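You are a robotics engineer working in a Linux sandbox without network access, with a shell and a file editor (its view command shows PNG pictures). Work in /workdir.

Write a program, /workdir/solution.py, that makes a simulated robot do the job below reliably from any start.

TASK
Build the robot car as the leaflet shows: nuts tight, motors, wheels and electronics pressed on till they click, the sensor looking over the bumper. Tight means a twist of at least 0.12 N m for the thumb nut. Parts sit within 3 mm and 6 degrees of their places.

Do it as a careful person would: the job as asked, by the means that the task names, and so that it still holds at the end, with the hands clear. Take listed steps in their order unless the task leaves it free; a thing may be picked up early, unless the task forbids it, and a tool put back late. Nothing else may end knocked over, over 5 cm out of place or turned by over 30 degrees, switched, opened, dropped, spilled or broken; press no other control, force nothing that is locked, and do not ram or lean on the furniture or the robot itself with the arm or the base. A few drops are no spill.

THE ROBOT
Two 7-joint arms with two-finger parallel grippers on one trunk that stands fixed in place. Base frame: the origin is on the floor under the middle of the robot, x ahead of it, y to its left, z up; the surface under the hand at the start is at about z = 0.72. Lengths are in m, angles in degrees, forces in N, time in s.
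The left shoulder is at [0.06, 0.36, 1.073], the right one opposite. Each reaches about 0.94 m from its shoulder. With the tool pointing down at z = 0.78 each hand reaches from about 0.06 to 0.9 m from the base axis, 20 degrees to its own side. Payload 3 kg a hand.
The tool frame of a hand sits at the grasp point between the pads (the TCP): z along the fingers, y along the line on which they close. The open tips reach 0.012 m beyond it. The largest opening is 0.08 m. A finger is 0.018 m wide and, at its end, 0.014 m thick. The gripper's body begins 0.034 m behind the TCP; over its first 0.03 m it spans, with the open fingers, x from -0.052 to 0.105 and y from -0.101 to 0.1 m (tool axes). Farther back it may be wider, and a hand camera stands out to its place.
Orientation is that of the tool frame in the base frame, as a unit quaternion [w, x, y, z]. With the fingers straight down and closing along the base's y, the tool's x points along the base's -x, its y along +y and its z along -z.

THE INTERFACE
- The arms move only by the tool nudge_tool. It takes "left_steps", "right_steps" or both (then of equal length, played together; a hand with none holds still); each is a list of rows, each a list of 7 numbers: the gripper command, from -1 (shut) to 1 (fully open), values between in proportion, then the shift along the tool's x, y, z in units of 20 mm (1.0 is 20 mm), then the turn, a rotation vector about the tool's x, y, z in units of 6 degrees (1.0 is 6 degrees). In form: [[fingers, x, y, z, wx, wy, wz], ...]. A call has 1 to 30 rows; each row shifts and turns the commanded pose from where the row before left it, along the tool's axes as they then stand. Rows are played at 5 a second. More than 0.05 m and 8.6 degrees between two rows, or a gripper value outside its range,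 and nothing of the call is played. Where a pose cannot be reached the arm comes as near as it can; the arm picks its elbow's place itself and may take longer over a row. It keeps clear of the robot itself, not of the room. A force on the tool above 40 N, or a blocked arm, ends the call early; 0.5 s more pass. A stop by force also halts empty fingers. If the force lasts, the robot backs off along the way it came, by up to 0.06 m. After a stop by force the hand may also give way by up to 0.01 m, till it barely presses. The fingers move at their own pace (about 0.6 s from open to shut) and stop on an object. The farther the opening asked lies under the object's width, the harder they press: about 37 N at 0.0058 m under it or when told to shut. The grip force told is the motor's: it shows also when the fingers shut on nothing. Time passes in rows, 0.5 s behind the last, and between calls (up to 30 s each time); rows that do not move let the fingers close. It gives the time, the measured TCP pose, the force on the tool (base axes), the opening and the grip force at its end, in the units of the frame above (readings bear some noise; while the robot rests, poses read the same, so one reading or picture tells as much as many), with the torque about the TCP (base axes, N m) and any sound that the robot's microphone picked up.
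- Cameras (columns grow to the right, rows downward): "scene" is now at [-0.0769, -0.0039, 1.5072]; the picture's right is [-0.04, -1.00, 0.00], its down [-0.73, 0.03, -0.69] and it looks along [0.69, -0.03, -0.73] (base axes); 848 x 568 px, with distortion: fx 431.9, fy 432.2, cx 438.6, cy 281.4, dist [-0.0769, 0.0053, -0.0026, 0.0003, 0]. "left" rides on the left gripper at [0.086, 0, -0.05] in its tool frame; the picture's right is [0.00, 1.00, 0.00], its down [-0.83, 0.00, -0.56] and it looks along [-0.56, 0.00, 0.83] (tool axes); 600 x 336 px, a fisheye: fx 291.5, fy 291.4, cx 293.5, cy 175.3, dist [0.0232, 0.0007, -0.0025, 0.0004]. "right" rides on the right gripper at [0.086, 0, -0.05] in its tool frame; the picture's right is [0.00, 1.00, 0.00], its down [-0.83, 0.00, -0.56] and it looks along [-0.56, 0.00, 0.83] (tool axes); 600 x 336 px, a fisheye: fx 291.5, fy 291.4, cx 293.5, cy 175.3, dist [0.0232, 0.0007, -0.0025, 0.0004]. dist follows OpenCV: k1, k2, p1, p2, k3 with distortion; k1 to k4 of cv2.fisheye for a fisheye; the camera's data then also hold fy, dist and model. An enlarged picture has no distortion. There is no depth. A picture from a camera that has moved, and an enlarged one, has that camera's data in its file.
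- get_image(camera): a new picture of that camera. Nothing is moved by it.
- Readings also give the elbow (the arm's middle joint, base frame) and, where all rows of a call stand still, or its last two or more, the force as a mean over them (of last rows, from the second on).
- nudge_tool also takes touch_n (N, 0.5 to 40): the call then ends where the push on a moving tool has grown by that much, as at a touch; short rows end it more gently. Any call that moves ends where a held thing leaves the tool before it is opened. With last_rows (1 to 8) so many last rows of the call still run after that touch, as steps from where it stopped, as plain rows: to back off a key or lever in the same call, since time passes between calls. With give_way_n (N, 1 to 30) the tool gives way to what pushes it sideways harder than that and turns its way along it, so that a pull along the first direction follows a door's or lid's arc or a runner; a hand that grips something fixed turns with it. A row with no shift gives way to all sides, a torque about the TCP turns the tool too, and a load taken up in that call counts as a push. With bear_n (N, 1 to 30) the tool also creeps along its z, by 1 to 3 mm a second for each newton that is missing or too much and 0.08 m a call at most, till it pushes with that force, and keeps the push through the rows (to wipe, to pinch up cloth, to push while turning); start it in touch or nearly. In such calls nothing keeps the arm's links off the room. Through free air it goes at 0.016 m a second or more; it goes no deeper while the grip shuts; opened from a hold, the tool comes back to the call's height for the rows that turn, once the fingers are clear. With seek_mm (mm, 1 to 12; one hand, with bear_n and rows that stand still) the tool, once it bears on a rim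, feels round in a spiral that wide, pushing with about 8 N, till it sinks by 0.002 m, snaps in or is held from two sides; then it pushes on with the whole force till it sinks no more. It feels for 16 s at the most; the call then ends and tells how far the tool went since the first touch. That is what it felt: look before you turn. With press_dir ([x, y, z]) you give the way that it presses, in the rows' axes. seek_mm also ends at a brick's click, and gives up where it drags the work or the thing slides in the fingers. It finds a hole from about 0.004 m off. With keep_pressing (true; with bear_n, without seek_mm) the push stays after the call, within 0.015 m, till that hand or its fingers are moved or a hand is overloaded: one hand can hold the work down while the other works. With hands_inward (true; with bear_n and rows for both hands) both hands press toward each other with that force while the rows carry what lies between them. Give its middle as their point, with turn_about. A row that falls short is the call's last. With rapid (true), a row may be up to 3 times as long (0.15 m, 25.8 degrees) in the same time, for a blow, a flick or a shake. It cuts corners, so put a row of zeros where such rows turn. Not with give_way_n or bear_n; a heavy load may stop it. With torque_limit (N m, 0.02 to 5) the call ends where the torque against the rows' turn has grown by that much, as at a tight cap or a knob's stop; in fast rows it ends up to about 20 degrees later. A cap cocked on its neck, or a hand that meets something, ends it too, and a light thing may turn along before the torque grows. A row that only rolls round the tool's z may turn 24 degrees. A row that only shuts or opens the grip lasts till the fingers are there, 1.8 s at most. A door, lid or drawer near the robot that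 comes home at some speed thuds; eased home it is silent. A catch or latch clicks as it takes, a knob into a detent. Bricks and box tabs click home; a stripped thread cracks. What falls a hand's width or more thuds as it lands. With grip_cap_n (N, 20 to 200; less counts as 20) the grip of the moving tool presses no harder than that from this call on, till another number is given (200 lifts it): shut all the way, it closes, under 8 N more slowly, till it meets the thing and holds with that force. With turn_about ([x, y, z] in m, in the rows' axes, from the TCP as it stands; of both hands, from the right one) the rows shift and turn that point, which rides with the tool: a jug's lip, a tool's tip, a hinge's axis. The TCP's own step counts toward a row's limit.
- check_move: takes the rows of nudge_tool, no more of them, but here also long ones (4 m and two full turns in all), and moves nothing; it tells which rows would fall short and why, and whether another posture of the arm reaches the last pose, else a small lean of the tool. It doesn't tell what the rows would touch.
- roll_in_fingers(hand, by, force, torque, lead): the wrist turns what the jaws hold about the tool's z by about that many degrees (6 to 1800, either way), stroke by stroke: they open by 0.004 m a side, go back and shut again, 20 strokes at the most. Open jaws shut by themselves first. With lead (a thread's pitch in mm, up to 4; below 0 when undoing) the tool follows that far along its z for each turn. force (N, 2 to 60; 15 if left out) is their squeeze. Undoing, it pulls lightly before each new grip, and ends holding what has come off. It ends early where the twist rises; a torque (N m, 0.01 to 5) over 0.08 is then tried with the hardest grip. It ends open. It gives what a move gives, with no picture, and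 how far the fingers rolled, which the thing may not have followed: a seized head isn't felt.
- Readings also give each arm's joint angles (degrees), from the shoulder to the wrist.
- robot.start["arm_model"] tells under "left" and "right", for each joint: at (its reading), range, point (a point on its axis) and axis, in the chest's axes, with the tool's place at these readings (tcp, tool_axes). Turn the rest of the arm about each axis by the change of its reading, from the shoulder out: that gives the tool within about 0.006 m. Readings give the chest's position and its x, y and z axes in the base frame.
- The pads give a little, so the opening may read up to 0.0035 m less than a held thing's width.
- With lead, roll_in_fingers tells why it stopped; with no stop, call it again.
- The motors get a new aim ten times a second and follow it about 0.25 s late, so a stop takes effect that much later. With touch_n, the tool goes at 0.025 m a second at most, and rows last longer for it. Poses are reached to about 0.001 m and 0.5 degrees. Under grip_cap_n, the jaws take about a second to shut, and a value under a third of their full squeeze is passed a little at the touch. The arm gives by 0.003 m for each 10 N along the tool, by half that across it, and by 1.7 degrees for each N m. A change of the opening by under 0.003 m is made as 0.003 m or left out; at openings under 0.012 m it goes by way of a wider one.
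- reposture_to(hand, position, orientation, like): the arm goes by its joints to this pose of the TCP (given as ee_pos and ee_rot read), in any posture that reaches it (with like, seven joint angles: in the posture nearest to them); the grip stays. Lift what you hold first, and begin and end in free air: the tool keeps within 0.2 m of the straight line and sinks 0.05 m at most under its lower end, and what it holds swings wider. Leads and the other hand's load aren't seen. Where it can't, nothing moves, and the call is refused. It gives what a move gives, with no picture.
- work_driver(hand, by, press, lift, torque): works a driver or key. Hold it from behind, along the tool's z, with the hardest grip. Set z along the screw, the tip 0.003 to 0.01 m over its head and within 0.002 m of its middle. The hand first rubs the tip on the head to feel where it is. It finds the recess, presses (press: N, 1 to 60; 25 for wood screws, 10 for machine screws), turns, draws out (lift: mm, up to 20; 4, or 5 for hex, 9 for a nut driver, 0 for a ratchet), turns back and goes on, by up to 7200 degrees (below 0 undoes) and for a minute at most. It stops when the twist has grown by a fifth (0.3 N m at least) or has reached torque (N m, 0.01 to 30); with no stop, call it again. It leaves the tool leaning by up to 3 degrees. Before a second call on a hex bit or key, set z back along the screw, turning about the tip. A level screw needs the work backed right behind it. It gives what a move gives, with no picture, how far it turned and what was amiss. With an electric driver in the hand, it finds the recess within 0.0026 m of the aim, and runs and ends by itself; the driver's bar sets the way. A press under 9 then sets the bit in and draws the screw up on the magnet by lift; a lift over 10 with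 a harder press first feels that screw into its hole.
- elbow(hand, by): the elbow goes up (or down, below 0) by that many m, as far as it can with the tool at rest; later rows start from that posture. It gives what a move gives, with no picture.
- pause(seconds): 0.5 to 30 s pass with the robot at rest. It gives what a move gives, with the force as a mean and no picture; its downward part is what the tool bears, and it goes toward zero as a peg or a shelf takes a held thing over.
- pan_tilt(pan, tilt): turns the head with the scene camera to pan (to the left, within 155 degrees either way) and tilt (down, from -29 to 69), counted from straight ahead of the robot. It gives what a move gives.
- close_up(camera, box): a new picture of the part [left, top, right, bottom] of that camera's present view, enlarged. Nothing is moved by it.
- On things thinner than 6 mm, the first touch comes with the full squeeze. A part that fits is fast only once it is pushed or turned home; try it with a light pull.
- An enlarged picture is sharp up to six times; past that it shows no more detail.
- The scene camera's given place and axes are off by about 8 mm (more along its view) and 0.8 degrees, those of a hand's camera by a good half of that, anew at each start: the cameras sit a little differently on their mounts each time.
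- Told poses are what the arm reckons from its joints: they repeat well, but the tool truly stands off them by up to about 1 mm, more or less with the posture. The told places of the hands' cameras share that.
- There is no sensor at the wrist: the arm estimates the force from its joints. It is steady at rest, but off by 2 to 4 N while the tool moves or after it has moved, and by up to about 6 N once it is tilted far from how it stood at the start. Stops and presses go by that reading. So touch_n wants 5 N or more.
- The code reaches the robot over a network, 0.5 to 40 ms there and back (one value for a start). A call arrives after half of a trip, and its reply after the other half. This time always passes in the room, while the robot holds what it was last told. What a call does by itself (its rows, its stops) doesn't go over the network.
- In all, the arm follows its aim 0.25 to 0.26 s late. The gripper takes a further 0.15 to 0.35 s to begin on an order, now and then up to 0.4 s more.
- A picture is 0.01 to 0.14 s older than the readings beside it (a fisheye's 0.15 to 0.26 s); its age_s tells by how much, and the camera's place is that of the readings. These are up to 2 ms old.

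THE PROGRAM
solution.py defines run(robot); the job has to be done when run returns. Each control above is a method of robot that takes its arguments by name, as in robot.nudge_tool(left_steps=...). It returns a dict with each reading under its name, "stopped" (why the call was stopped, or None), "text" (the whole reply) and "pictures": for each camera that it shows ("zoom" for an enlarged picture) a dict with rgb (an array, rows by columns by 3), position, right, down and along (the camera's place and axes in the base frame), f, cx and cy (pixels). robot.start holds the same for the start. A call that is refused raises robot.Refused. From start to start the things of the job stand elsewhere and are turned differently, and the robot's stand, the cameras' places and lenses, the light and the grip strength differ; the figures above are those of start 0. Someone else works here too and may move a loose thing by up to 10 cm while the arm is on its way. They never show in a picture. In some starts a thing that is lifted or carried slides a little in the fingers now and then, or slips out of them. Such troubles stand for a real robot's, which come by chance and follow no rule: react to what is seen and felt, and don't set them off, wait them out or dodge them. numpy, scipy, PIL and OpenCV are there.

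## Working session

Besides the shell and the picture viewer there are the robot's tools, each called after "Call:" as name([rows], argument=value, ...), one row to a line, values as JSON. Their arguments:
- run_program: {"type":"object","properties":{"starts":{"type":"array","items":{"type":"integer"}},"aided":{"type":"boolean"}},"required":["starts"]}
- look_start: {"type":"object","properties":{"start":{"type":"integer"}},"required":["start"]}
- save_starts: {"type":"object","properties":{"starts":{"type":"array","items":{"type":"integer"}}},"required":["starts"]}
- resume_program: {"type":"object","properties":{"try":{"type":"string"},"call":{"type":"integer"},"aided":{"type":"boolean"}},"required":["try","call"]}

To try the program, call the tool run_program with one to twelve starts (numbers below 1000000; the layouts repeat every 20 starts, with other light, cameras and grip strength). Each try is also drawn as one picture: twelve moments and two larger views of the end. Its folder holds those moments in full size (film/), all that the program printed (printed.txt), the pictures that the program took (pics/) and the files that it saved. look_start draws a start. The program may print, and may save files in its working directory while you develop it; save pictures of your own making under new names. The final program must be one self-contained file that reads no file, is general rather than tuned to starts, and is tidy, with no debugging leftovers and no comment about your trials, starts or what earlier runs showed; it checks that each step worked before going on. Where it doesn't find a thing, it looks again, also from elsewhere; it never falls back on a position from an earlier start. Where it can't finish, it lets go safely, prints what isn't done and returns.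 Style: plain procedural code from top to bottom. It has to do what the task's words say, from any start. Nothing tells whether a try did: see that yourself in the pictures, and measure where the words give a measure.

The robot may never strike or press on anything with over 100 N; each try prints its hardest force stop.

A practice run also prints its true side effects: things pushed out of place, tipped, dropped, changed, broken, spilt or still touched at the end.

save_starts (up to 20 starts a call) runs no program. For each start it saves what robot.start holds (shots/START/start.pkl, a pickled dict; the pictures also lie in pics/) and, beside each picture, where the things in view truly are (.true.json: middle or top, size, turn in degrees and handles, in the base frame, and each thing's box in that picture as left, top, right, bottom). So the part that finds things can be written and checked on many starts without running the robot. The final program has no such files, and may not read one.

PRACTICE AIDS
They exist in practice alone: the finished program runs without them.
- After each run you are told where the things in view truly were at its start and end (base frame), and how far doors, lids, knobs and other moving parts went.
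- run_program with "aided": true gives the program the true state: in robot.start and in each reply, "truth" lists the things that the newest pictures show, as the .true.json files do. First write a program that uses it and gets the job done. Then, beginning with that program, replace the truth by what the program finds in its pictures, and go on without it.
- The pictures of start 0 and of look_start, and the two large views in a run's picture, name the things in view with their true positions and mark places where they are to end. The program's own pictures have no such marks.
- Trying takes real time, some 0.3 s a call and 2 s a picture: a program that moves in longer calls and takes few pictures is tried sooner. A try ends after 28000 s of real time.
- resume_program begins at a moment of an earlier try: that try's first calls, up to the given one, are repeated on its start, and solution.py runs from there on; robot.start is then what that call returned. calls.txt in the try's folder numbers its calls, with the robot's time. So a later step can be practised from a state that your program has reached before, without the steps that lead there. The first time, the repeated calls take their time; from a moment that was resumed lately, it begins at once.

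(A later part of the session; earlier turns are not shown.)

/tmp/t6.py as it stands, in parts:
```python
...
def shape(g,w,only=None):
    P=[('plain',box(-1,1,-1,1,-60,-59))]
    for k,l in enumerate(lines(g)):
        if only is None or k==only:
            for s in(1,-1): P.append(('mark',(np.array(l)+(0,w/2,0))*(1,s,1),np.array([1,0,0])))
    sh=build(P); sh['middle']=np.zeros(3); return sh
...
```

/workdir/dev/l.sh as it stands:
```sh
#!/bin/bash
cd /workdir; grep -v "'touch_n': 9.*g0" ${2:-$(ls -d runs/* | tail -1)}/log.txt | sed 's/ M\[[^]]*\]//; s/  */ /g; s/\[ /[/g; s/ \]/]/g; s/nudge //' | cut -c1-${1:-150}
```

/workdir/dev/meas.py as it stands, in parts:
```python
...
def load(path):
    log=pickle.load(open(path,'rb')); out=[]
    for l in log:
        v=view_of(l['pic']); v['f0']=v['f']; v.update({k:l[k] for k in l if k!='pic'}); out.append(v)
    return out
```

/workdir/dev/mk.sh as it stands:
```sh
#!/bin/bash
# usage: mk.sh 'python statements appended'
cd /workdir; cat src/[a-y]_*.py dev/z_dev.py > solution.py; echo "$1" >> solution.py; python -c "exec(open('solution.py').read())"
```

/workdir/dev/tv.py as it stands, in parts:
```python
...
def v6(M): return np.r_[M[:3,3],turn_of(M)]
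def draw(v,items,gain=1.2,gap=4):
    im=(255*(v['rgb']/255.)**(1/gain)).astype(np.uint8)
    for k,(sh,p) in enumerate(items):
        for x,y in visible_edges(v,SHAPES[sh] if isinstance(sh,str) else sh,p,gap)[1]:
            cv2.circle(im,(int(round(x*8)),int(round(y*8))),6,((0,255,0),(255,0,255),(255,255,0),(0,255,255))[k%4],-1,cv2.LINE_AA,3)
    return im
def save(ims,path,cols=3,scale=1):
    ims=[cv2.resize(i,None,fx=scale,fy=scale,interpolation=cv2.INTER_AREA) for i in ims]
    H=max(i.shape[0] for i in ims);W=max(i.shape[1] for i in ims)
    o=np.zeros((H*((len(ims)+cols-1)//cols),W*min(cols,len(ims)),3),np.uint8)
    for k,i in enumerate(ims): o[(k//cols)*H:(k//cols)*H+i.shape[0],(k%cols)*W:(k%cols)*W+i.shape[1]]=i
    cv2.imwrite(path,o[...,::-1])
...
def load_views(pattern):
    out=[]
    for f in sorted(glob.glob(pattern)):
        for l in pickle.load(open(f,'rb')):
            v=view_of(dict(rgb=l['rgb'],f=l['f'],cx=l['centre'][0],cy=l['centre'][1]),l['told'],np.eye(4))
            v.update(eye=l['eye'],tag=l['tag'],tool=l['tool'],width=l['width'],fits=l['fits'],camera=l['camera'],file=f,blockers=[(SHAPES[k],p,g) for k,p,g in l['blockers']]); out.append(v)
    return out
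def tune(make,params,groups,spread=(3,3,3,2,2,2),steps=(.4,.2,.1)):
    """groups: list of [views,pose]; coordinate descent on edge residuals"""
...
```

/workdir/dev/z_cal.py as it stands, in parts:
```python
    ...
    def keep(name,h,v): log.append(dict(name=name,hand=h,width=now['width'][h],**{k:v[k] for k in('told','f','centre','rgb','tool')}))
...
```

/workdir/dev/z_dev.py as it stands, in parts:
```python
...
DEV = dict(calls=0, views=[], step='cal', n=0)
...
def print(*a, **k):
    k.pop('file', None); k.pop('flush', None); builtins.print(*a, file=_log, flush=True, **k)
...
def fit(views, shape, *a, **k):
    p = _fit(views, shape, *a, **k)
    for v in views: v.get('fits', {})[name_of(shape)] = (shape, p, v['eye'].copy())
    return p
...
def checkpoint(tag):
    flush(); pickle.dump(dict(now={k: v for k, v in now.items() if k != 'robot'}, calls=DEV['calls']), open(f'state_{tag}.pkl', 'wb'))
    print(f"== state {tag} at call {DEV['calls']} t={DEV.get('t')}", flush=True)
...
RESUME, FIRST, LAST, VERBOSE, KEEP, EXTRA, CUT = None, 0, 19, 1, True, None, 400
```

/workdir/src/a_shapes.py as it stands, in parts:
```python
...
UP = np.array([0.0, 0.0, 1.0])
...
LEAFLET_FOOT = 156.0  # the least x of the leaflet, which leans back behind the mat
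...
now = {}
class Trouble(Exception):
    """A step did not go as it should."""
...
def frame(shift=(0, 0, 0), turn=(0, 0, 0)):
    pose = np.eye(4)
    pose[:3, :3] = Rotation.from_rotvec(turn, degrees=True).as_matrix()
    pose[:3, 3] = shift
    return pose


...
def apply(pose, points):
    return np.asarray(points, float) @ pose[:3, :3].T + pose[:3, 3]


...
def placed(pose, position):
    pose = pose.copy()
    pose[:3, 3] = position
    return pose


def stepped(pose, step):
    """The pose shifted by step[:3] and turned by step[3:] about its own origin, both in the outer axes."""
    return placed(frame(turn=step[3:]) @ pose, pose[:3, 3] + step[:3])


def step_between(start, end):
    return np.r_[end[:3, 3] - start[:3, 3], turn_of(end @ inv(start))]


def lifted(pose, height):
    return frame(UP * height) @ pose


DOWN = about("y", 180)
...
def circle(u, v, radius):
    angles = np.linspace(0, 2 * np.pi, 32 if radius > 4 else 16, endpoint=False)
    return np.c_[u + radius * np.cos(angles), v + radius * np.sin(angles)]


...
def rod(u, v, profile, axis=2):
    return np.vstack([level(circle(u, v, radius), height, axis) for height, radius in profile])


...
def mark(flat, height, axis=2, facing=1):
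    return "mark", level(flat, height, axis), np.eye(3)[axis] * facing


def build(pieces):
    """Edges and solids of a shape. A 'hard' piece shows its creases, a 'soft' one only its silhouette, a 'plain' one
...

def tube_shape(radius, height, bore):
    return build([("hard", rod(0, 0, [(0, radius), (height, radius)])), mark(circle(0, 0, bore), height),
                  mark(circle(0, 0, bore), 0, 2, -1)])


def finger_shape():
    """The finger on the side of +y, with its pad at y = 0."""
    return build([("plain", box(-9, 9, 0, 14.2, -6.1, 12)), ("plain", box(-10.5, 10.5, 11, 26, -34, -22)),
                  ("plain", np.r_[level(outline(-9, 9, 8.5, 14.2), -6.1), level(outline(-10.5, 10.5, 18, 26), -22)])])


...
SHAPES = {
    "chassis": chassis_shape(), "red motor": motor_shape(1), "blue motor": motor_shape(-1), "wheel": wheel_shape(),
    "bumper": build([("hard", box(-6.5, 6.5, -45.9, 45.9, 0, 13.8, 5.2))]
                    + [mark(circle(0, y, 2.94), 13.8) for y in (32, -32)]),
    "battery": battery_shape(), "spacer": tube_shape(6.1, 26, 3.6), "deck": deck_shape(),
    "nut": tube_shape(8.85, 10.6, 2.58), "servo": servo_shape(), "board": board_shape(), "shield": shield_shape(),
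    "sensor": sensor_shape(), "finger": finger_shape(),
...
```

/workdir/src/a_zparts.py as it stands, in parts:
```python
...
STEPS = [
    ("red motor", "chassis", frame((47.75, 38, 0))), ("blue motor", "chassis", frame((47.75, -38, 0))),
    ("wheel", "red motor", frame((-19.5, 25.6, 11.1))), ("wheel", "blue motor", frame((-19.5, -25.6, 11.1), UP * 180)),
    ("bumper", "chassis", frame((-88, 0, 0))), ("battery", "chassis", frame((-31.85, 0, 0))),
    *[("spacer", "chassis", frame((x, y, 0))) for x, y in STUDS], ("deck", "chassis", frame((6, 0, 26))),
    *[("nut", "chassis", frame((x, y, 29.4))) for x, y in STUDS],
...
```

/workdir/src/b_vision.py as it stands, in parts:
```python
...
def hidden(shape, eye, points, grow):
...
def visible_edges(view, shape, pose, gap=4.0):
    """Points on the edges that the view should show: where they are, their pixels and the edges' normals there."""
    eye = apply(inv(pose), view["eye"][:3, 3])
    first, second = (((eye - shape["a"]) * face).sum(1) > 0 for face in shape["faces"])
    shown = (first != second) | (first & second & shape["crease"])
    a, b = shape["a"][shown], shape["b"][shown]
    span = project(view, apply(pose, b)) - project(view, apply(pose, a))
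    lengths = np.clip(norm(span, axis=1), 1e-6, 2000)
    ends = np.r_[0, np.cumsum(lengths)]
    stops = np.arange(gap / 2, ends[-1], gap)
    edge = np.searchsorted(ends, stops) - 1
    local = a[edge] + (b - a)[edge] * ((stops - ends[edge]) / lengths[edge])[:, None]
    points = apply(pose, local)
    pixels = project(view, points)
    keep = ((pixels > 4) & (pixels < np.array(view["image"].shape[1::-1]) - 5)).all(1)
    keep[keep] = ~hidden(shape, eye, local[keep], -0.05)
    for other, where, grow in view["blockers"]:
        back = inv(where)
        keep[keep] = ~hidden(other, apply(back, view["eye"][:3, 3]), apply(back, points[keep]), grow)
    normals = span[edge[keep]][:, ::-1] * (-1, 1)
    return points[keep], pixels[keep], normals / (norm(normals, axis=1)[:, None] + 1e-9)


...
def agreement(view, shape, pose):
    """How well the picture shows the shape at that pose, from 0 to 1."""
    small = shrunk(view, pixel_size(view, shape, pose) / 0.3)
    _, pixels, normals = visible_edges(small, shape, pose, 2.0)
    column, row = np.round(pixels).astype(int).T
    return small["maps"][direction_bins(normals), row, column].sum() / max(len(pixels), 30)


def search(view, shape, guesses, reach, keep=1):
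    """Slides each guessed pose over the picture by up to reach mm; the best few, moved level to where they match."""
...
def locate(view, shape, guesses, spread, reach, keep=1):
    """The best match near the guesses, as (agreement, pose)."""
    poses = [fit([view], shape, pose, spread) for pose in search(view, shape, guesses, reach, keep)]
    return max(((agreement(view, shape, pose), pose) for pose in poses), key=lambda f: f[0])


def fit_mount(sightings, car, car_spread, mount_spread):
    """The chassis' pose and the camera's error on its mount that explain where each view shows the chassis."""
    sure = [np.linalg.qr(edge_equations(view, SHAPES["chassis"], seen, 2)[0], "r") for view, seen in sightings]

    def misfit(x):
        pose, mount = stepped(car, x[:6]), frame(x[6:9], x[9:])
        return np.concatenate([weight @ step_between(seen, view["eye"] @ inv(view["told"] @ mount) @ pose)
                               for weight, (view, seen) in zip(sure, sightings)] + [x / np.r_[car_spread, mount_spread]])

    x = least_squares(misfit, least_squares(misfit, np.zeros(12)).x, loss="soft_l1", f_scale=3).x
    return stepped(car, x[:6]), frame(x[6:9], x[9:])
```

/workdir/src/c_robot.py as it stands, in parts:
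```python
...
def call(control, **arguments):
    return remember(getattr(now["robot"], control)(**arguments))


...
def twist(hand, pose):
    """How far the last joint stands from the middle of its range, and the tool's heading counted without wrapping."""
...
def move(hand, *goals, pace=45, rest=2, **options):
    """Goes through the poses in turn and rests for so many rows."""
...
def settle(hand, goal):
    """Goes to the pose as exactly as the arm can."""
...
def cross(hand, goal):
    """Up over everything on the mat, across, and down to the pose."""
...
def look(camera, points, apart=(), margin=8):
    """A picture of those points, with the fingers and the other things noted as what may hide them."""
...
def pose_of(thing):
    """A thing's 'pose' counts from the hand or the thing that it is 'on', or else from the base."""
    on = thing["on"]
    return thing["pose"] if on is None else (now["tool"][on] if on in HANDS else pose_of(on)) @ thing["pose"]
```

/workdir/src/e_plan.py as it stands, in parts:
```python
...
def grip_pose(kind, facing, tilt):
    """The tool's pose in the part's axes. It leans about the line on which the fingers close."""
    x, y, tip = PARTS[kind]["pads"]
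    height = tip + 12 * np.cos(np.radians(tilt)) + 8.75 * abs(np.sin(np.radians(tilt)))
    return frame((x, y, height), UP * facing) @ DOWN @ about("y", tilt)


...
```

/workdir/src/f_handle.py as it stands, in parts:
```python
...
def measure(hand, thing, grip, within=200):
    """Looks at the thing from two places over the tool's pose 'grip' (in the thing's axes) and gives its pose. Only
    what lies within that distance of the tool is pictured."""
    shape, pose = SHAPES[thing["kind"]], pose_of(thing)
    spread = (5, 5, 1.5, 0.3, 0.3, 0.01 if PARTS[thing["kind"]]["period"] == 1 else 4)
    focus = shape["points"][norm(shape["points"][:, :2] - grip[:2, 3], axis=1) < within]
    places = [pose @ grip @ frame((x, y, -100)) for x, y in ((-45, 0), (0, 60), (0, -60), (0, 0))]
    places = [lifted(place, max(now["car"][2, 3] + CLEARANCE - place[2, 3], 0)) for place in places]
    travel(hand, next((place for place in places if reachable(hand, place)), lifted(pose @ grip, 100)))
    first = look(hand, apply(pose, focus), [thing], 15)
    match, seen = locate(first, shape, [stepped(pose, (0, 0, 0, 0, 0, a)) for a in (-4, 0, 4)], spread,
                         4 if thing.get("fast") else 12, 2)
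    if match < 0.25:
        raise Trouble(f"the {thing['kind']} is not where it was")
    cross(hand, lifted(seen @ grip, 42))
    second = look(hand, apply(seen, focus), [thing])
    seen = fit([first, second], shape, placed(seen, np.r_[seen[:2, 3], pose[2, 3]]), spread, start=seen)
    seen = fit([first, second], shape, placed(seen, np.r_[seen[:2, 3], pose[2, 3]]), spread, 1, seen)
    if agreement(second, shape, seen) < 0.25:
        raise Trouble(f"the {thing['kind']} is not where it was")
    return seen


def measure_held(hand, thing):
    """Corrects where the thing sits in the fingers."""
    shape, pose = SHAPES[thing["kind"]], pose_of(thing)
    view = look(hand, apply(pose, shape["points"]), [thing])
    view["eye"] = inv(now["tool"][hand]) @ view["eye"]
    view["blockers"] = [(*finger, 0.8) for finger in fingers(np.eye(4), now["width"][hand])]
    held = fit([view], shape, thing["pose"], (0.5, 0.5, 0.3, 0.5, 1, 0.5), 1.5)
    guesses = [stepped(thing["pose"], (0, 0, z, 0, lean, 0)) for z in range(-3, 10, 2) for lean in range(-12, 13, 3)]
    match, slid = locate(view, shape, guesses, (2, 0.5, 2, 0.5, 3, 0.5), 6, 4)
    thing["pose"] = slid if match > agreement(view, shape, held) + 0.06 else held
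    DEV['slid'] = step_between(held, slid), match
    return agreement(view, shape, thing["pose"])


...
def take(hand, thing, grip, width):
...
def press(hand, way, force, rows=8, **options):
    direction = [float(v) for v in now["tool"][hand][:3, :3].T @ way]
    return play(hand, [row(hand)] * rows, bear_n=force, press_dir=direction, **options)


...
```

View /tmp/s.png

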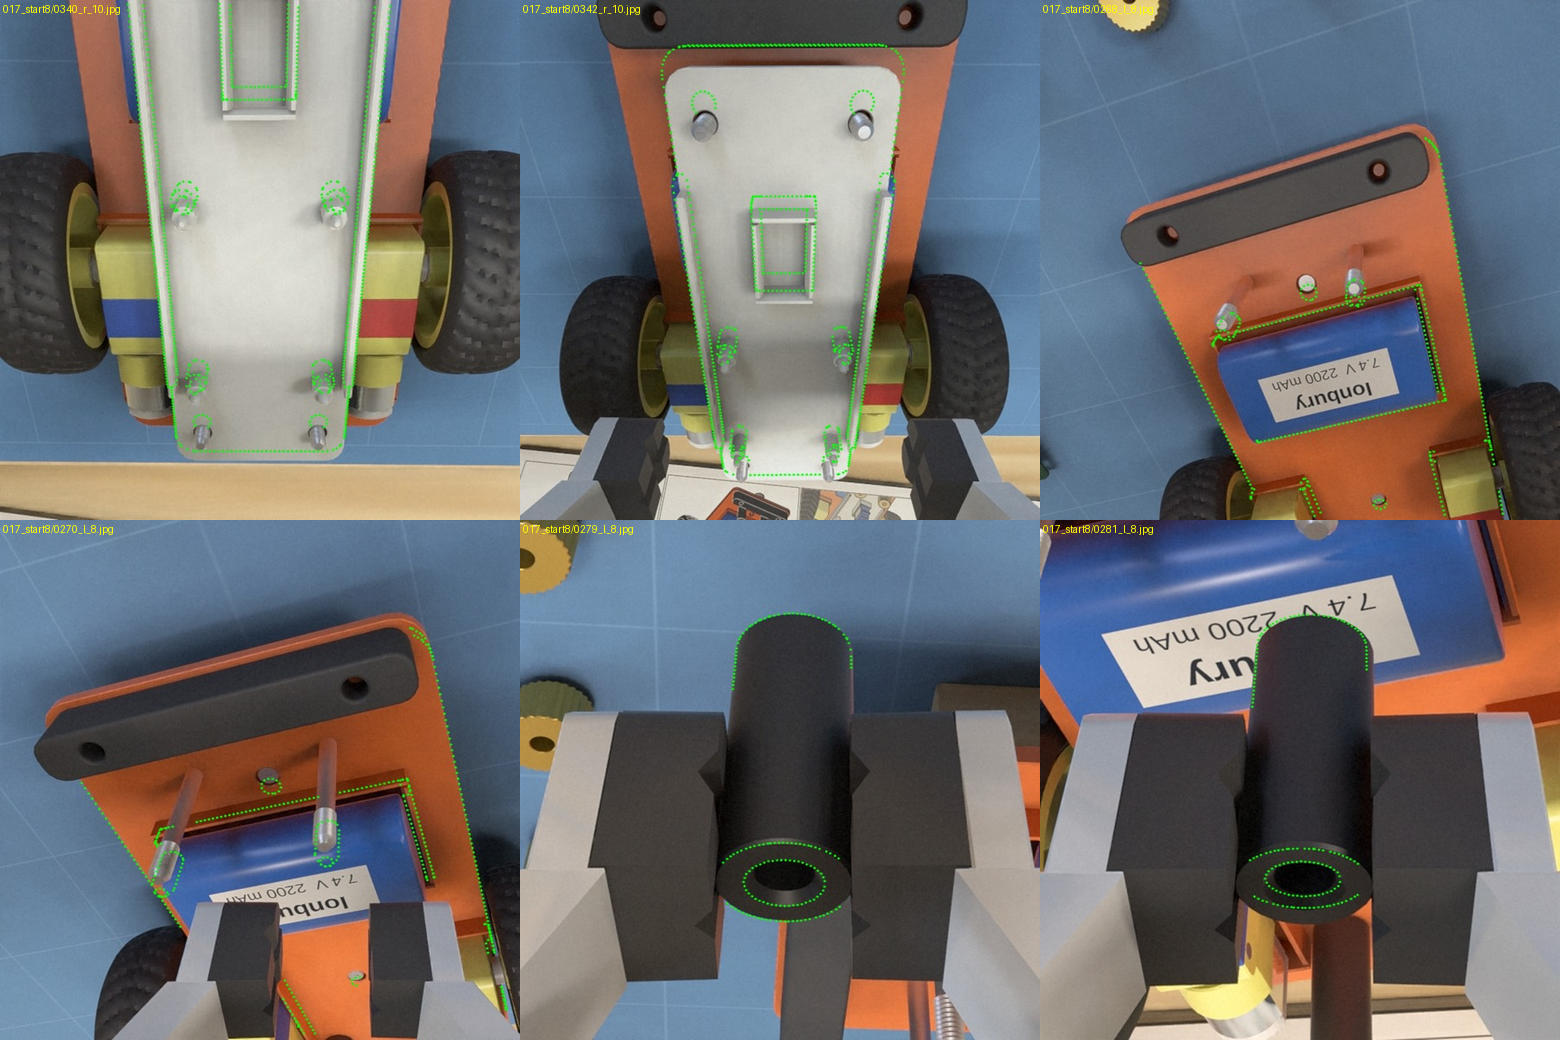

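```bash
cd /workdir; cat > /tmp/m1.py <<'E'
exec(open('/workdir/dev/tv.py').read())
S=pickle.load(open('/workdir/runs/017_start8/state_11.pkl','rb'))['now']; now.update(S)
V={v['tag'][:4]:v for v in load_views('/workdir/runs/017_start8/ov/views_*.pkl')}
car=now['car']; print(v6(car))
def go(a,b,kind,pose):
    vs=[V[a],V[b]]; sh=SHAPES[kind]
    for spread,reach in (((1,1,.7,.2,.2,.5),1.5),((5,5,1.5,.3,.3,4),1.5),((5,5,1.5,.3,.3,4),2.5)):
        p=fit(vs,sh,pose,spread,reach); p=fit(vs,sh,pose,spread,.8,p)
        print(a,kind,reach,step_between(pose,p),[round(float(agreement(v,sh,p)),2) for v in vs])
    p=V[b]['fits'][kind]; print('     old',step_between(pose,p),[round(float(agreement(v,sh,p)),2) for v in vs])
for a,b in (('0155','0157'),('0191','0193'),('0220','0222'),('0244','0246'),('0268','0270'),('0293','0295'),('0319','0321')): go(a,b,'chassis',car)
go('0340','0342','deck',car@STEPS[10][2])
go('0240','0242','spacer',car@STEPS[6][2])
go('0264','0266','spacer',car@STEPS[7][2])
E
python /tmp/m1.py
```

```text
[530.96 -59.54 768.41   0.     0.     0.05]
0155 chassis 1.5 [0.4  0.14 0.35 0.23 0.02 0.33] [0.72, 0.64]
0155 chassis 1.5 [0.4  0.16 0.38 0.28 0.02 0.34] [0.73, 0.63]
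0155 chassis 2.5 [0.4  0.16 0.38 0.28 0.02 0.34] [0.73, 0.63]
     old [0.39 0.16 0.38 0.31 0.03 0.33] [0.73, 0.64]
0191 chassis 1.5 [0.2  0.15 0.13 0.05 0.03 0.04] [0.65, 0.54]
0191 chassis 1.5 [0.2  0.15 0.13 0.06 0.03 0.04] [0.65, 0.54]
0191 chassis 2.5 [0.2  0.15 0.13 0.06 0.02 0.04] [0.65, 0.54]
     old [ 1.64  0.19  0.27  0.18 -0.1   0.06] [0.57, 0.43]
0220 chassis 1.5 [ 0.84  0.07  0.19 -0.1   0.01  0.15] [0.64, 0.58]
0220 chassis 1.5 [ 0.84  0.07  0.19 -0.11  0.01  0.15] [0.64, 0.57]
0220 chassis 2.5 [ 0.84  0.07  0.2  -0.11  0.01  0.15] [0.64, 0.58]
     old [ 0.84  0.08  0.19 -0.12  0.    0.15] [0.64, 0.57]
0244 chassis 1.5 [0.76 0.13 0.48 0.01 0.09 0.24] [0.7, 0.6]
0244 chassis 1.5 [0.77 0.13 0.53 0.03 0.11 0.24] [0.7, 0.61]
0244 chassis 2.5 [0.78 0.14 0.53 0.03 0.11 0.23] [0.69, 0.6]
     old [0.83 0.18 0.58 0.01 0.2  0.18] [0.7, 0.61]
0268 chassis 1.5 [ 0.95  0.16 -0.22 -0.08 -0.11  0.3 ] [0.69, 0.68]
0268 chassis 1.5 [ 0.97  0.17 -0.22 -0.1  -0.13  0.31] [0.68, 0.68]
0268 chassis 2.5 [ 0.98  0.17 -0.22 -0.1  -0.14  0.31] [0.68, 0.68]
     old [3.79 0.16 0.25 0.61 0.32 0.27] [0.51, 0.4]
0293 chassis 1.5 [ 0.53 -0.02 -0.18 -0.03 -0.03  0.37] [0.69, 0.73]
0293 chassis 1.5 [ 0.54 -0.01 -0.17 -0.03 -0.04  0.38] [0.69, 0.72]
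0293 chassis 2.5 [ 0.54 -0.01 -0.16 -0.03 -0.05  0.38] [0.69, 0.72]
     old [ 0.54 -0.01 -0.16 -0.03 -0.05  0.38] [0.69, 0.72]
0319 chassis 1.5 [ 0.68 -0.38 -0.04  0.03  0.12  0.43] [0.57, 0.57]
0319 chassis 1.5 [ 0.68 -0.38 -0.05  0.04  0.13  0.43] [0.57, 0.58]
0319 chassis 2.5 [ 0.68 -0.38 -0.05  0.03  0.13  0.43] [0.57, 0.58]
     old [-0.39 -0.38  0.25  0.02 -0.41  0.43] [0.59, 0.39]
0340 deck 1.5 [-0.02 -0.02  0.71  0.04  0.02  0.52] [0.57, 0.57]
0340 deck 1.5 [-0.03 -0.02  0.73  0.06  0.03  0.52] [0.57, 0.57]
0340 deck 2.5 [-0.03 -0.02  0.73  0.06  0.03  0.52] [0.57, 0.57]
     old [-4.16 -0.06  0.79  0.05  0.02  0.53] [0.47, 0.39]
0240 spacer 1.5 [ 1.1   1.23 -0.07  0.09 -0.05 -0.  ] [0.67, 0.63]
0240 spacer 1.5 [ 1.1   1.28 -0.1   0.23 -0.06 -0.39] [0.66, 0.62]
0240 spacer 2.5 [ 1.1   1.29 -0.04  0.2  -0.06 -0.53] [0.66, 0.62]
     old [ 0.87  2.14  4.   -0.16 -0.18  4.  ] [0.65, 0.42]
0264 spacer 1.5 [ 1.17  0.82  0.91 -0.18 -0.07  0.08] [0.67, 0.56]
0264 spacer 1.5 [ 1.17  0.83  1.01 -0.24 -0.08  2.27] [0.67, 0.57]
0264 spacer 2.5 [ 1.17  0.83  1.02 -0.24 -0.08  2.25] [0.67, 0.57]
     old [  1.19   0.82   1.03  -0.29  -0.14 -11.  ] [0.67, 0.56]
```

```bash
cd /workdir; cat > /tmp/m2.py <<'E'
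exec(open('/workdir/dev/tv.py').read())
V={v['tag'][:4]:v for v in load_views('/workdir/runs/017_start8/ov/views_*.pkl')}
ims=[]
for t in ('0279','0281','0304','0306','0231','0233'):
    v=V[t]; sh=SHAPES['spacer']
    p0=inv(grip_pose('spacer',0,0))
    print(t,v['f'],v6(v['eye']))
    p=fit([v],sh,p0,(0.5,0.5,0.3,0.5,1,0.5),1.5); q=fit([v],sh,p0,(2,0.5,2,0.5,3,0.5),1.5)
    print(step_between(p0,p),agreement(v,sh,p),step_between(p0,q),agreement(v,sh,q))
    im=draw(v,[(sh,p),(sh,q)],2.2,8); ims.append(im[40:520,130:470])
save(ims,'/tmp/s.png',6,0.75)
E
python /tmp/m2.py
```

```text
0279 1303.9 [ 91.97   4.28 -58.46 -26.9  -26.9   87.2 ]
[-0.43  0.23 -0.14 -0.37 -0.9  -0.01] 0.5150698 [-0.42  0.23 -0.17 -0.36 -1.06 -0.02] 0.51657104
0281 1316.6 [ 91.98   4.28 -58.46 -26.87 -26.88  87.08]
[-0.5   0.35  0.11 -0.27  0.41 -0.03] 0.3825215 [-0.72  0.33  0.3  -0.3   0.61 -0.03] 0.37588274
0304 1319.2 [ 91.98   4.29 -58.45 -26.89 -26.99  87.21]
[-0.43  0.01  0.65 -0.17  0.43 -0.03] 0.60687315 [-0.98 -0.02  1.13 -0.15  0.87 -0.03] 0.6019418
0306 1319.2 [ 91.98   4.27 -58.46 -26.93 -26.86  87.11]
[-0.33  0.26  0.69 -0.05  0.48 -0.03] 0.70268255 [-0.82  0.22  1.12 -0.04  0.82 -0.04] 0.73216224
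0231 1329.7 [ 91.98   4.28 -58.46 -26.89 -26.9   87.18]
[-0.99  0.01 -0.12  0.23 -0.87 -0.02] 0.45323563 [-1.15  0.02 -0.05  0.2  -1.07 -0.03] 0.44787773
0233 1327.1 [ 91.99   4.27 -58.46 -26.99 -26.92  87.15]
[-1.17  0.15 -0.19  0.14 -0.91 -0.02] 0.5480317 [-1.37  0.13 -0.08  0.16 -1.04 -0.01] 0.5387858
```

View /tmp/s.png

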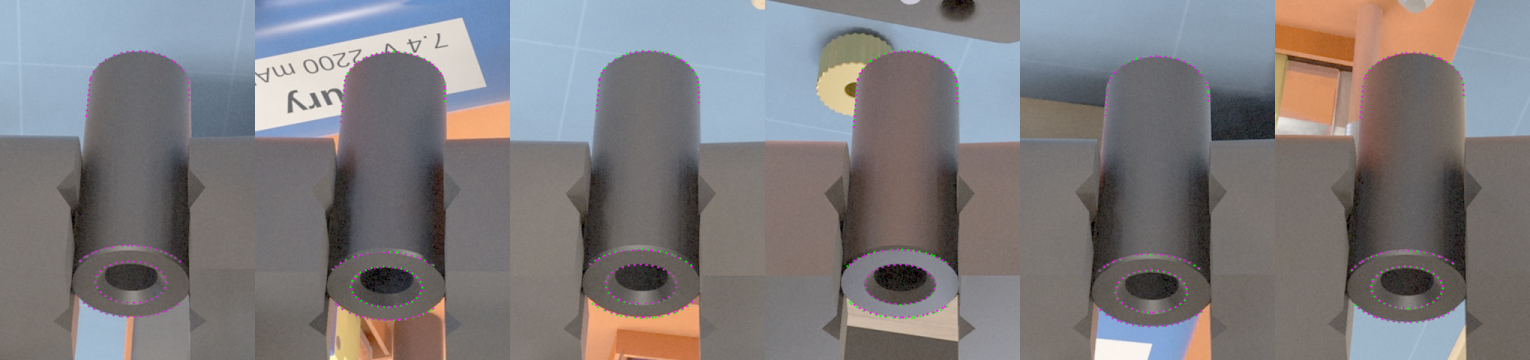

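```bash
cd /workdir; python - <<'E'
import re
p='src/f_handle.py'; s=open(p).read()
old=s[s.index("    match, seen = locate(first, shape"):s.index("def measure_held")]
new='''    starts = search(first, shape, [stepped(pose, (0, 0, 0, 0, 0, a)) for a in (-4, 0, 4)], 12, 2) + [pose]
    match, seen = best_fit([first], shape, pose, spread, starts)
    if match < 0.25:
        raise Trouble(f"the {thing['kind']} is not where it was")
    cross(hand, lifted(seen @ grip, 42))
    second = look(hand, apply(seen, focus), [thing])
    match, seen = best_fit([first, second], shape, pose, spread, search(second, shape, [seen], 5) + [seen, pose])
    if match < 0.3:
        raise Trouble(f"the {thing['kind']} is not where it was")
    return seen


'''
s=s.replace(old,new)
open(p,'w').write(s)
p='src/b_vision.py'; s=open(p).read()
s=s.replace('''def fit_mount(''','''def best_fit(views, shape, guess, spread, starts):
    """Of the fits from those starts, the one that agrees best with all views, as (agreement, pose)."""
    found = []
    for pose in starts:
        for reach in (2.5, 1):
            pose = fit(views, shape, placed(guess, np.r_[pose[:2, 3], guess[2, 3]]), spread, reach, pose)
        found.append((np.mean([agreement(view, shape, pose) for view in views]), pose))
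    return max(found, key=lambda f: f[0])


def fit_mount(''')
open(p,'w').write(s)
E
cat > /tmp/x.py <<'E'
RESUME="/workdir/runs/017_start8/state_11.pkl"; FIRST=11; LAST=11; LEAFLET_FOOT=185; CUT=900
def EXTRA():
    hand='right'; car=now['car']
    cross(hand, car@frame((-150,-50,120))@DOWN)
    for by in (50,130,400):
        a=twist(hand,now['tool'][hand])[1]; t=DEV['t']
        try: r=call('roll_in_fingers',hand=hand,by=by,lead=0.8)
        except Exception as e: print('refused',e); break
        print('by',by,'yaw change',twist(hand,now['tool'][hand])[1]-a,'dt',DEV['t']-t,v6(now['tool'][hand])[:3], list(r.keys()))
    host=now['things'][0]
    thing=min([t for t in now['things'] if t['kind']=='nut'],key=lambda t:pose_of(t)[1,3])
    seat=frame((-66,-19,29.4))
    grip=grip_pose('nut',0,0)
    goal=measure(hand,host,seat@grip,70)@seat
    take(hand,thing,grip,17.7)
    DEV['goal']=goal
    ready=lifted(goal,11)
    cross(hand,lifted(ready,12)@inv(thing['pose'])); measure_held(hand,thing)
    move(hand,ready@inv(thing['pose']),pace=6); settle(hand,ready@inv(thing['pose']))
    move(hand,lifted(now['tool'][hand],-10),pace=1,touch_n=6)
    press(hand,-UP,5)
    look(hand,apply(goal,SHAPES['nut']['points']),margin=20)
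    now['goal']=goal
    checkpoint('nut')
E
dev/mk.sh "$(cat /tmp/x.py)"
```

```text
(no output)
```

Call:
resume_program(try="017_start8", call=342)

```text
start 8: the program ran to its end; ended at 621 s after 23 calls; force stops 0; side effects: rv nut is still touched; picture: runs/018_start8/film.png
truly, at the start (base frame, m): battery pack middle [0.522, 0.195, 0.749], turned -90.0 degrees; bumper bar middle [0.377, 0.165, 0.747], turned -90.0 degrees; upper deck middle [0.445, -0.328, 0.749], turned -90.0 degrees; deck spacer middle [0.522, 0.115, 0.753], turned -90.0 degrees; deck spacer middle [0.492, 0.07, 0.753], turned -90.0 degrees; deck spacer middle [0.462, 0.115, 0.753], turned -90.0 degrees; deck spacer middle [0.432, 0.07, 0.753], turned -90.0 degrees; red banded motor middle [0.612, 0.125, 0.751], turned -90.0 degrees; car wheel middle [0.611, 0.208, 0.773], turned -180.0 degrees; blue banded motor middle [0.612, -0.245, 0.751], turned -90.0 degrees; car wheel middle [0.611, -0.328, 0.773], turned 0.0 degrees; thumb nut middle [0.385, 0.018, 0.745], turned -90.0 degrees; thumb nut middle [0.385, -0.034, 0.745], turned -90.0 degrees; thumb nut middle [0.385, -0.086, 0.745], turned -90.0 degrees; thumb nut middle [0.385, -0.138, 0.745], turned -90.0 degrees; control board middle [0.502, -0.23, 0.752], turned -90.0 degrees
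truly, at the end (base frame, m): battery pack middle [0.501, -0.06, 0.777], turned -90.0 degrees; bumper bar middle [0.444, -0.061, 0.775], turned -89.0 degrees; upper deck middle [0.537, -0.06, 0.803], turned -89.0 degrees; deck spacer middle [0.61, -0.078, 0.781], turned -101.0 degrees; deck spacer middle [0.609, -0.04, 0.781], turned -86.0 degrees; deck spacer middle [0.466, -0.079, 0.781], turned -176.0 degrees; deck spacer middle [0.465, -0.041, 0.781], turned -12.0 degrees; red banded motor middle [0.579, -0.021, 0.779], turned -89.0 degrees; car wheel middle [0.559, 0.005, 0.779], turned -180.0 degrees; blue banded motor middle [0.58, -0.097, 0.779], turned -89.0 degrees; car wheel middle [0.56, -0.124, 0.779], turned 2.0 degrees; thumb nut middle [0.385, 0.018, 0.745], turned -90.0 degrees; thumb nut middle [0.385, -0.034, 0.745], turned -90.0 degrees; thumb nut middle [0.385, -0.086, 0.745], turned -90.0 degrees; thumb nut middle [0.457, -0.079, 0.809], turned -90.0 degrees; control board middle [0.502, -0.23, 0.752], turned -90.0 degrees
```

```bash
cd /workdir; dev/l.sh 900
```

```text
== state 11 at call 342 t=None
 #344 roll_ {'by': 50, 'lead': 0.8} [-149.11 -51.34 120.09] F[-0.9 0.6 1.7] w0.0 g10.8 fingers rolled: 0.0 | strokes: 0 | stopped: the jaws are shut, and hold nothing
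by 50 yaw change 0.0 dt 3.7999999999999545 [381.9 -111. 888.5] ['stopped', 'text', 't', 'left_ee_pos', 'left_ee_rot', 'left_ft_force', 'left_mean force', 'left_moment', 'left_width', 'left_grasp_force', 'left_joint angles', 'left_elbow', 'right_ee_pos', 'right_ee_rot', 'right_ft_force', 'right_mean force', 'right_moment', 'right_width', 'right_grasp_force', 'right_joint angles', 'right_elbow', 'chest position', 'chest axes', 'head pan, tilt', 'fingers rolled', 'strokes', 'pictures']
 #345 roll_ {'by': 130, 'lead': 0.8} [-149.11 -51.24 120.09] F[-0.9 0.6 1.7] w0.0 g10.5 fingers rolled: 0.0 | strokes: 0 | stopped: the jaws are shut, and hold nothing
by 130 yaw change 0.0 dt 2.0 [381.9 -110.9 888.5] ['stopped', 'text', 't', 'left_ee_pos', 'left_ee_rot', 'left_ft_force', 'left_mean force', 'left_moment', 'left_width', 'left_grasp_force', 'left_joint angles', 'left_elbow', 'right_ee_pos', 'right_ee_rot', 'right_ft_force', 'right_mean force', 'right_moment', 'right_width', 'right_grasp_force', 'right_joint angles', 'right_elbow', 'chest position', 'chest axes', 'head pan, tilt', 'fingers rolled', 'strokes', 'pictures']
 #346 roll_ {'by': 400, 'lead': 0.8} [-149.01 -51.24 120.09] F[-0.9 0.6 1.7] w0.0 g11.4 fingers rolled: 0.0 | strokes: 0 | stopped: the jaws are shut, and hold nothing
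by 400 yaw change 0.0 dt 2.0 [382. -110.9 888.5] ['stopped', 'text', 't', 'left_ee_pos', 'left_ee_rot', 'left_ft_force', 'left_mean force', 'left_moment', 'left_width', 'left_grasp_force', 'left_joint angles', 'left_elbow', 'right_ee_pos', 'right_ee_rot', 'right_ft_force', 'right_mean force', 'right_moment', 'right_width', 'right_grasp_force', 'right_joint angles', 'right_elbow', 'chest position', 'chest axes', 'head pan, tilt', 'fingers rolled', 'strokes', 'pictures']
 measure chassis [0.37 -0.05 0.24 0.05 0.15 0.49] [0.65, 0.65]
 measure nut [0.52 -0.33 -0.12 0.02 -0.09 0.] [0.6, 0.55]
 held nut [-7.97 -0.17 3.94 -0.01 -3.09 -0.] [0.55] w17.3 loose [-7.25 4.24 -3.37] 0.55
 held nut [-0.11 0.13 0.08 0.18 0.04 0.02] [0.43] w17.3 loose [-0.19 0.12 -0.04] 0.46
 #363 {'touch_n': 6} [0.34 0.42 2.1 0.02 0.28 -0.21] F[-1.9 0.8 3.8] w17.3 g18.9 stopped in row 12: touch
 #364 {'bear_n': 5} [0.1 0.64 0.99 0.02 0.39 -0.09] F[-2.4 0.5 4.3] w17.3 g18.8 
== state nut at call 365 t=620.7
```

```bash
cd /workdir; ls runs/018_start8/ov; cat > /tmp/m2.py <<'E'
exec(open('/workdir/dev/tv.py').read())
V=load_views('/workdir/runs/018_start8/ov/views_*.pkl')
ims=[]
for v in V[2:]:
    sh=SHAPES['nut']
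    items=[(sh,v['fits']['nut'])] if 'nut' in v['fits'] else []
    if v['tag'][:4] in ('0357','0359'): items.append((sh,inv(grip_pose('nut',0,0))))
    ims.append(draw(v,items,1.2,8))
save(ims,'/tmp/s.png',3,0.8)
E
python /tmp/m2.py
```

```text
0348_r_cal.jpg
0350_r_cal.jpg
0352_r_cal.jpg
0354_r_cal.jpg
0359_r_cal.jpg
0361_r_cal.jpg
0365_r_cal.jpg
views_cal_0348.pkl
```

View /tmp/s.png

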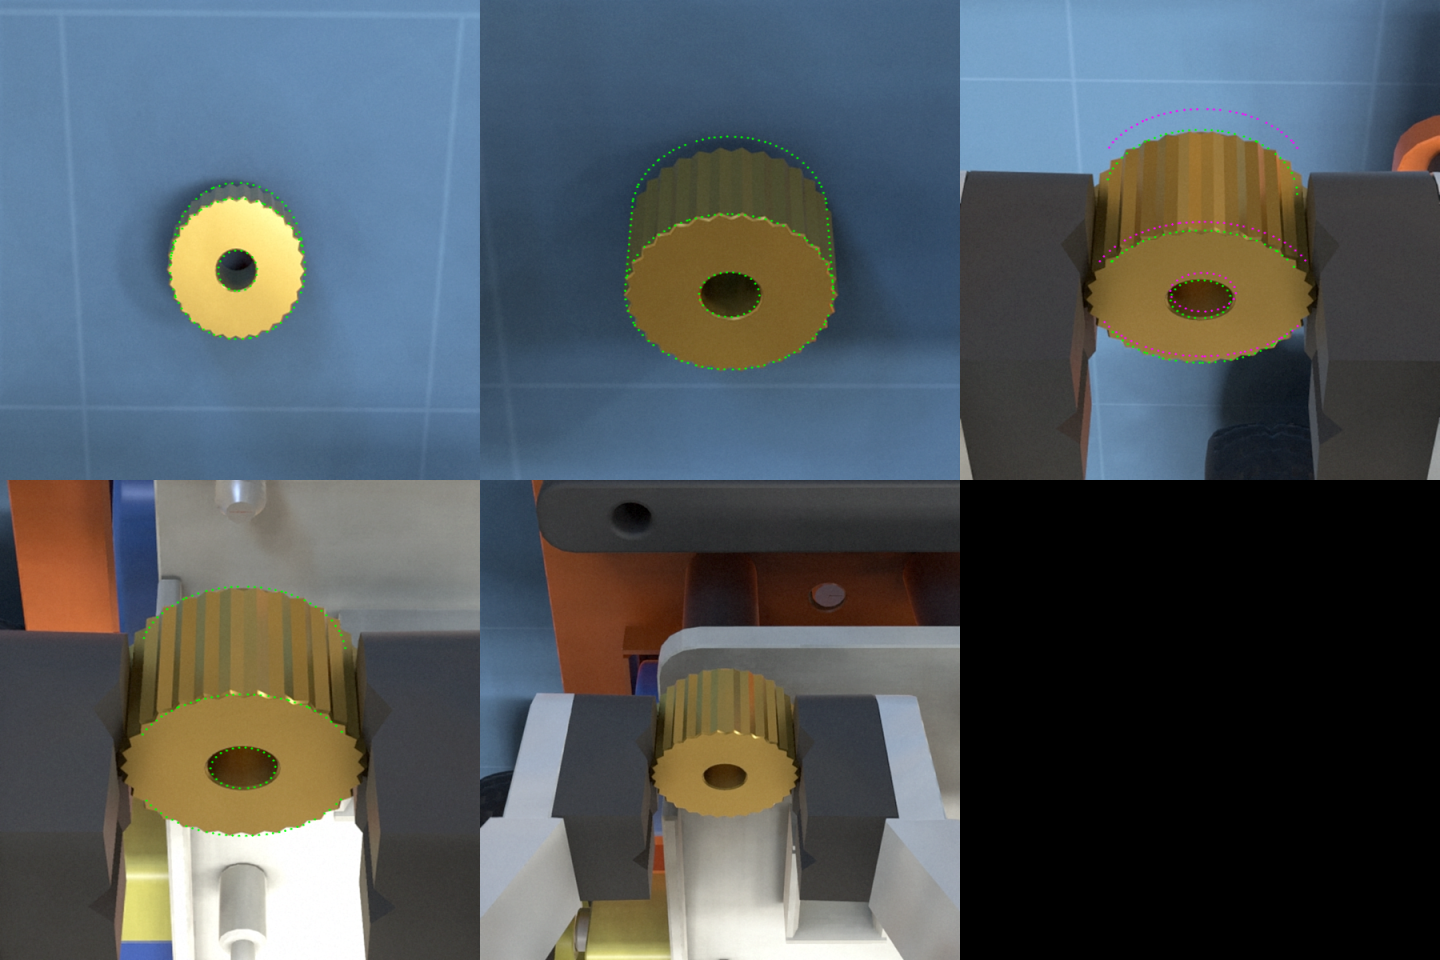

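```bash
cd /workdir; python - <<'E'
p='src/a_shapes.py'; s=open(p).read()
old=s[s.index("def tube_shape"):s.index("def finger_shape")]
new='''def spacer_shape(R=6.1, r=5.75, c=0.4, b=3.6, b2=2.8, d=0.8):
    return build([("soft", rod(0, 0, [(0, r), (c, R), (26 - c, R), (26, r)])), mark(circle(0, 0, r), 26),
                  mark(circle(0, 0, b), 26), mark(circle(0, 0, b2), 26 - d)])


def nut_shape(R=8.85, z0=2.5, z1=10.6, b=2.58):
    return build([("hard", rod(0, 0, [(z0, R), (z1, R)])), ("plain", rod(0, 0, [(0, 4.5), (z0, 4.5)])),
                  mark(circle(0, 0, b), z1)])


'''
s=s.replace(old,new).replace('tube_shape(6.1, 26, 3.6)','spacer_shape()').replace('tube_shape(8.85, 10.6, 2.58)','nut_shape()')
open(p,'w').write(s)
p='src/b_vision.py'; s=open(p).read()
s=s.replace('''    keep[keep] = ~hidden(shape, eye, local[keep], -0.05)
''','''    raised = local + (shape["faces"][0] * (shape["faces"][0] == shape["faces"][1]).all(1)[:, None])[shown][edge]
    keep[keep] = ~hidden(shape, eye, raised[keep], -0.05)
''')
open(p,'w').write(s)
E
cat > /tmp/m3.py <<'E'
exec(open('/workdir/dev/tv.py').read())
V={v['tag'][:4]:v for v in load_views('/workdir/runs/018_start8/ov/views_*.pkl')}
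p0=inv(grip_pose('nut',0,0))
G=[[[V['0352'],V['0354']],V['0354']['fits']['nut']],[[V['0359']],p0],[[V['0361']],p0]]
print(v6(G[0][1]))
P=tune(nut_shape,dict(R=8.85,z0=2.5,b=2.58),G,spread=(1,1,1,.3,.3,.01))
for g in G: print(v6(g[1]),[agreement(v,nut_shape(**P),g[1]) for v in g[0]])
ims=[draw(v,[(nut_shape(**P),g[1])],1.2,8) for g in G[:2] for v in g[0]]
V={v['tag'][:4]:v for v in load_views('/workdir/runs/017_start8/ov/views_*.pkl')}
p0=inv(grip_pose('spacer',0,0))
G=[[[V[a],V[b]],V[b]['fits']['spacer']] for a,b in (('0224','0226'),('0272','0274'),('0297','0299'))]+[[[V[t]],p0] for t in ('0279','0281','0304','0306','0231','0233')]
P=tune(spacer_shape,dict(R=6.1, r=5.75, c=0.4, b=3.6, b2=2.8, d=0.8),G,spread=(1,1,1,.5,.5,.01),steps=(.2,.1))
for g in G: print(v6(g[1]),[agreement(v,spacer_shape(**P),g[1]) for v in g[0]])
ims+=[draw(v,[(spacer_shape(**P),g[1])],2,10) for g in (G[0],G[6]) for v in g[0]]
save(ims,'/tmp/s.png',3,0.7)
E
python /tmp/m3.py
```

```text
[ 385.85 -138.    740.27    0.02   -0.08    0.2 ]
-0.605
-0.684 {'R': 8.85, 'z0': 1.7, 'b': 2.58}
-0.702 {'R': 8.65, 'z0': 1.5, 'b': 2.58}
-0.708 {'R': 8.75, 'z0': 1.6, 'b': 2.68}
[ 385.72 -138.03  740.45    0.09   -0.14    0.2 ] [np.float32(0.61510515), np.float32(0.51781845)]
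[  -0.67   -0.2    14.85    0.   -179.77    0.03] [np.float32(0.557885)]
[  -0.46   -0.07   14.77    0.   -179.52   -0.27] [np.float32(0.42704412)]
-0.642
-0.713 {'R': 6.1, 'r': 6.15, 'c': 0.4, 'b': 3.6, 'b2': 2.6, 'd': 0.8}
-0.729 {'R': 6.2, 'r': 6.05, 'c': 0.3, 'b': 3.7, 'b2': 2.7, 'd': 0.8}
[492.42  70.5  740.91   0.01  -0.03  -3.92] [np.float32(0.68720305), np.float32(0.7523723)]
[432.44  70.16 740.87  -0.15  -0.02   3.85] [np.float32(0.6636958), np.float32(0.75332385)]
[462.36 115.2  741.76  -0.42   0.1   -3.71] [np.float32(0.6900023), np.float32(0.7557532)]
[  -0.7     0.28   24.27    0.01 -179.31    0.87] [np.float32(0.5511189)]
[  -0.76    0.38   24.39    0.   -179.07    0.74] [np.float32(0.38677406)]
[  -0.92    0.01   25.11    0.   -179.09    0.3 ] [np.float32(0.68411356)]
[  -0.8     0.27   25.13   -0.   -179.09    0.25] [np.float32(0.7371663)]
[  -1.48    0.02   24.46   -0.   -179.25   -0.28] [np.float32(0.509979)]
[  -1.67    0.13   24.39   -0.   -179.34   -0.13] [np.float32(0.5900502)]
```

View /tmp/s.png

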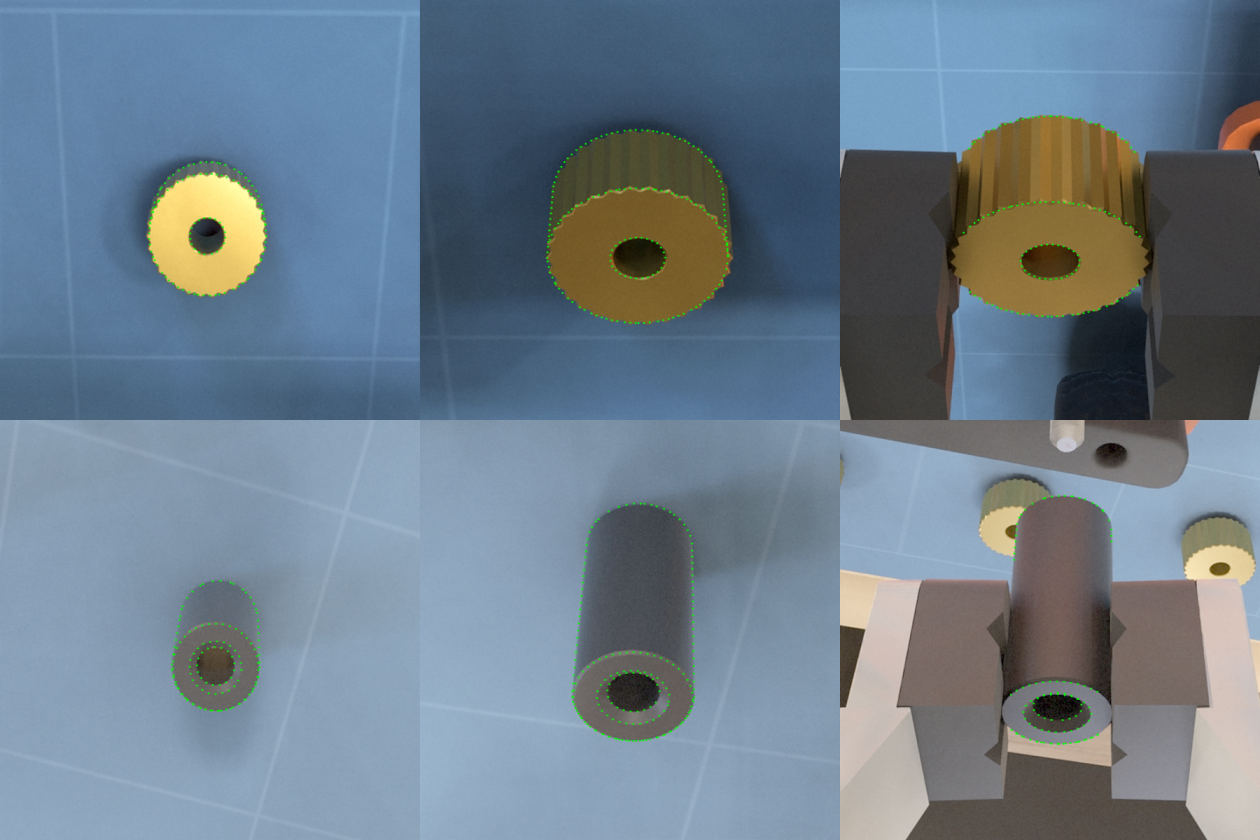

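```bash
cd /workdir; python - <<'E'
p='src/a_shapes.py'; s=open(p).read()
old=s[s.index("def spacer_shape"):s.index("def finger_shape")]
new='''def spacer_shape():
    return build([("soft", rod(0, 0, [(0, 5.95), (0.3, 6.1), (25.7, 6.1), (26, 5.95)]))]
                 + [mark(circle(0, 0, radius), z) for radius, z in ((5.95, 26), (3.65, 26), (2.65, 25.2))])


def nut_shape():
    return build([("hard", rod(0, 0, [(1.6, 8.75), (10.6, 8.75)])), ("plain", rod(0, 0, [(0, 4.5), (1.6, 4.5)])),
                  mark(circle(0, 0, 2.65), 10.6)])


'''
open(p,'w').write(s.replace(old,new))
E
cat > /tmp/x.py <<'E'
RESUME="/workdir/runs/017_start8/state_11.pkl"; FIRST=11; LAST=11; LEAFLET_FOOT=185; CUT=900
def EXTRA():
    hand='right'; car=now['car']
    host=now['things'][0]
    thing=min([t for t in now['things'] if t['kind']=='nut'],key=lambda t:pose_of(t)[1,3])
    seat=frame((-66,-19,29.4))
    grip=grip_pose('nut',0,0)
    goal=measure(hand,host,seat@grip,70)@seat
    take(hand,thing,grip,17.7)
    DEV['goal']=goal
    ready=lifted(goal,11)
    cross(hand,lifted(ready,12)@inv(thing['pose'])); measure_held(hand,thing)
    move(hand,ready@inv(thing['pose']),pace=6); settle(hand,ready@inv(thing['pose']))
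    move(hand,lifted(now['tool'][hand],-10),pace=1,touch_n=6)
    press(hand,-UP,5)
    look(hand,apply(goal,SHAPES['nut']['points']),margin=20)
    now['goal']=goal
    checkpoint('nut')
    for by in (30,30):
        a=twist(hand,now['tool'][hand])[1]; t=DEV['t']
        r=call('roll_in_fingers',hand=hand,by=by,lead=0.8)
        print('by',by,'yaw change',twist(hand,now['tool'][hand])[1]-a,'dt',DEV['t']-t,v6(now['tool'][hand])[:3])
        look(hand,apply(goal,SHAPES['nut']['points']),margin=20)
E
dev/mk.sh "$(cat /tmp/x.py)"
```

```text
(no output)
```

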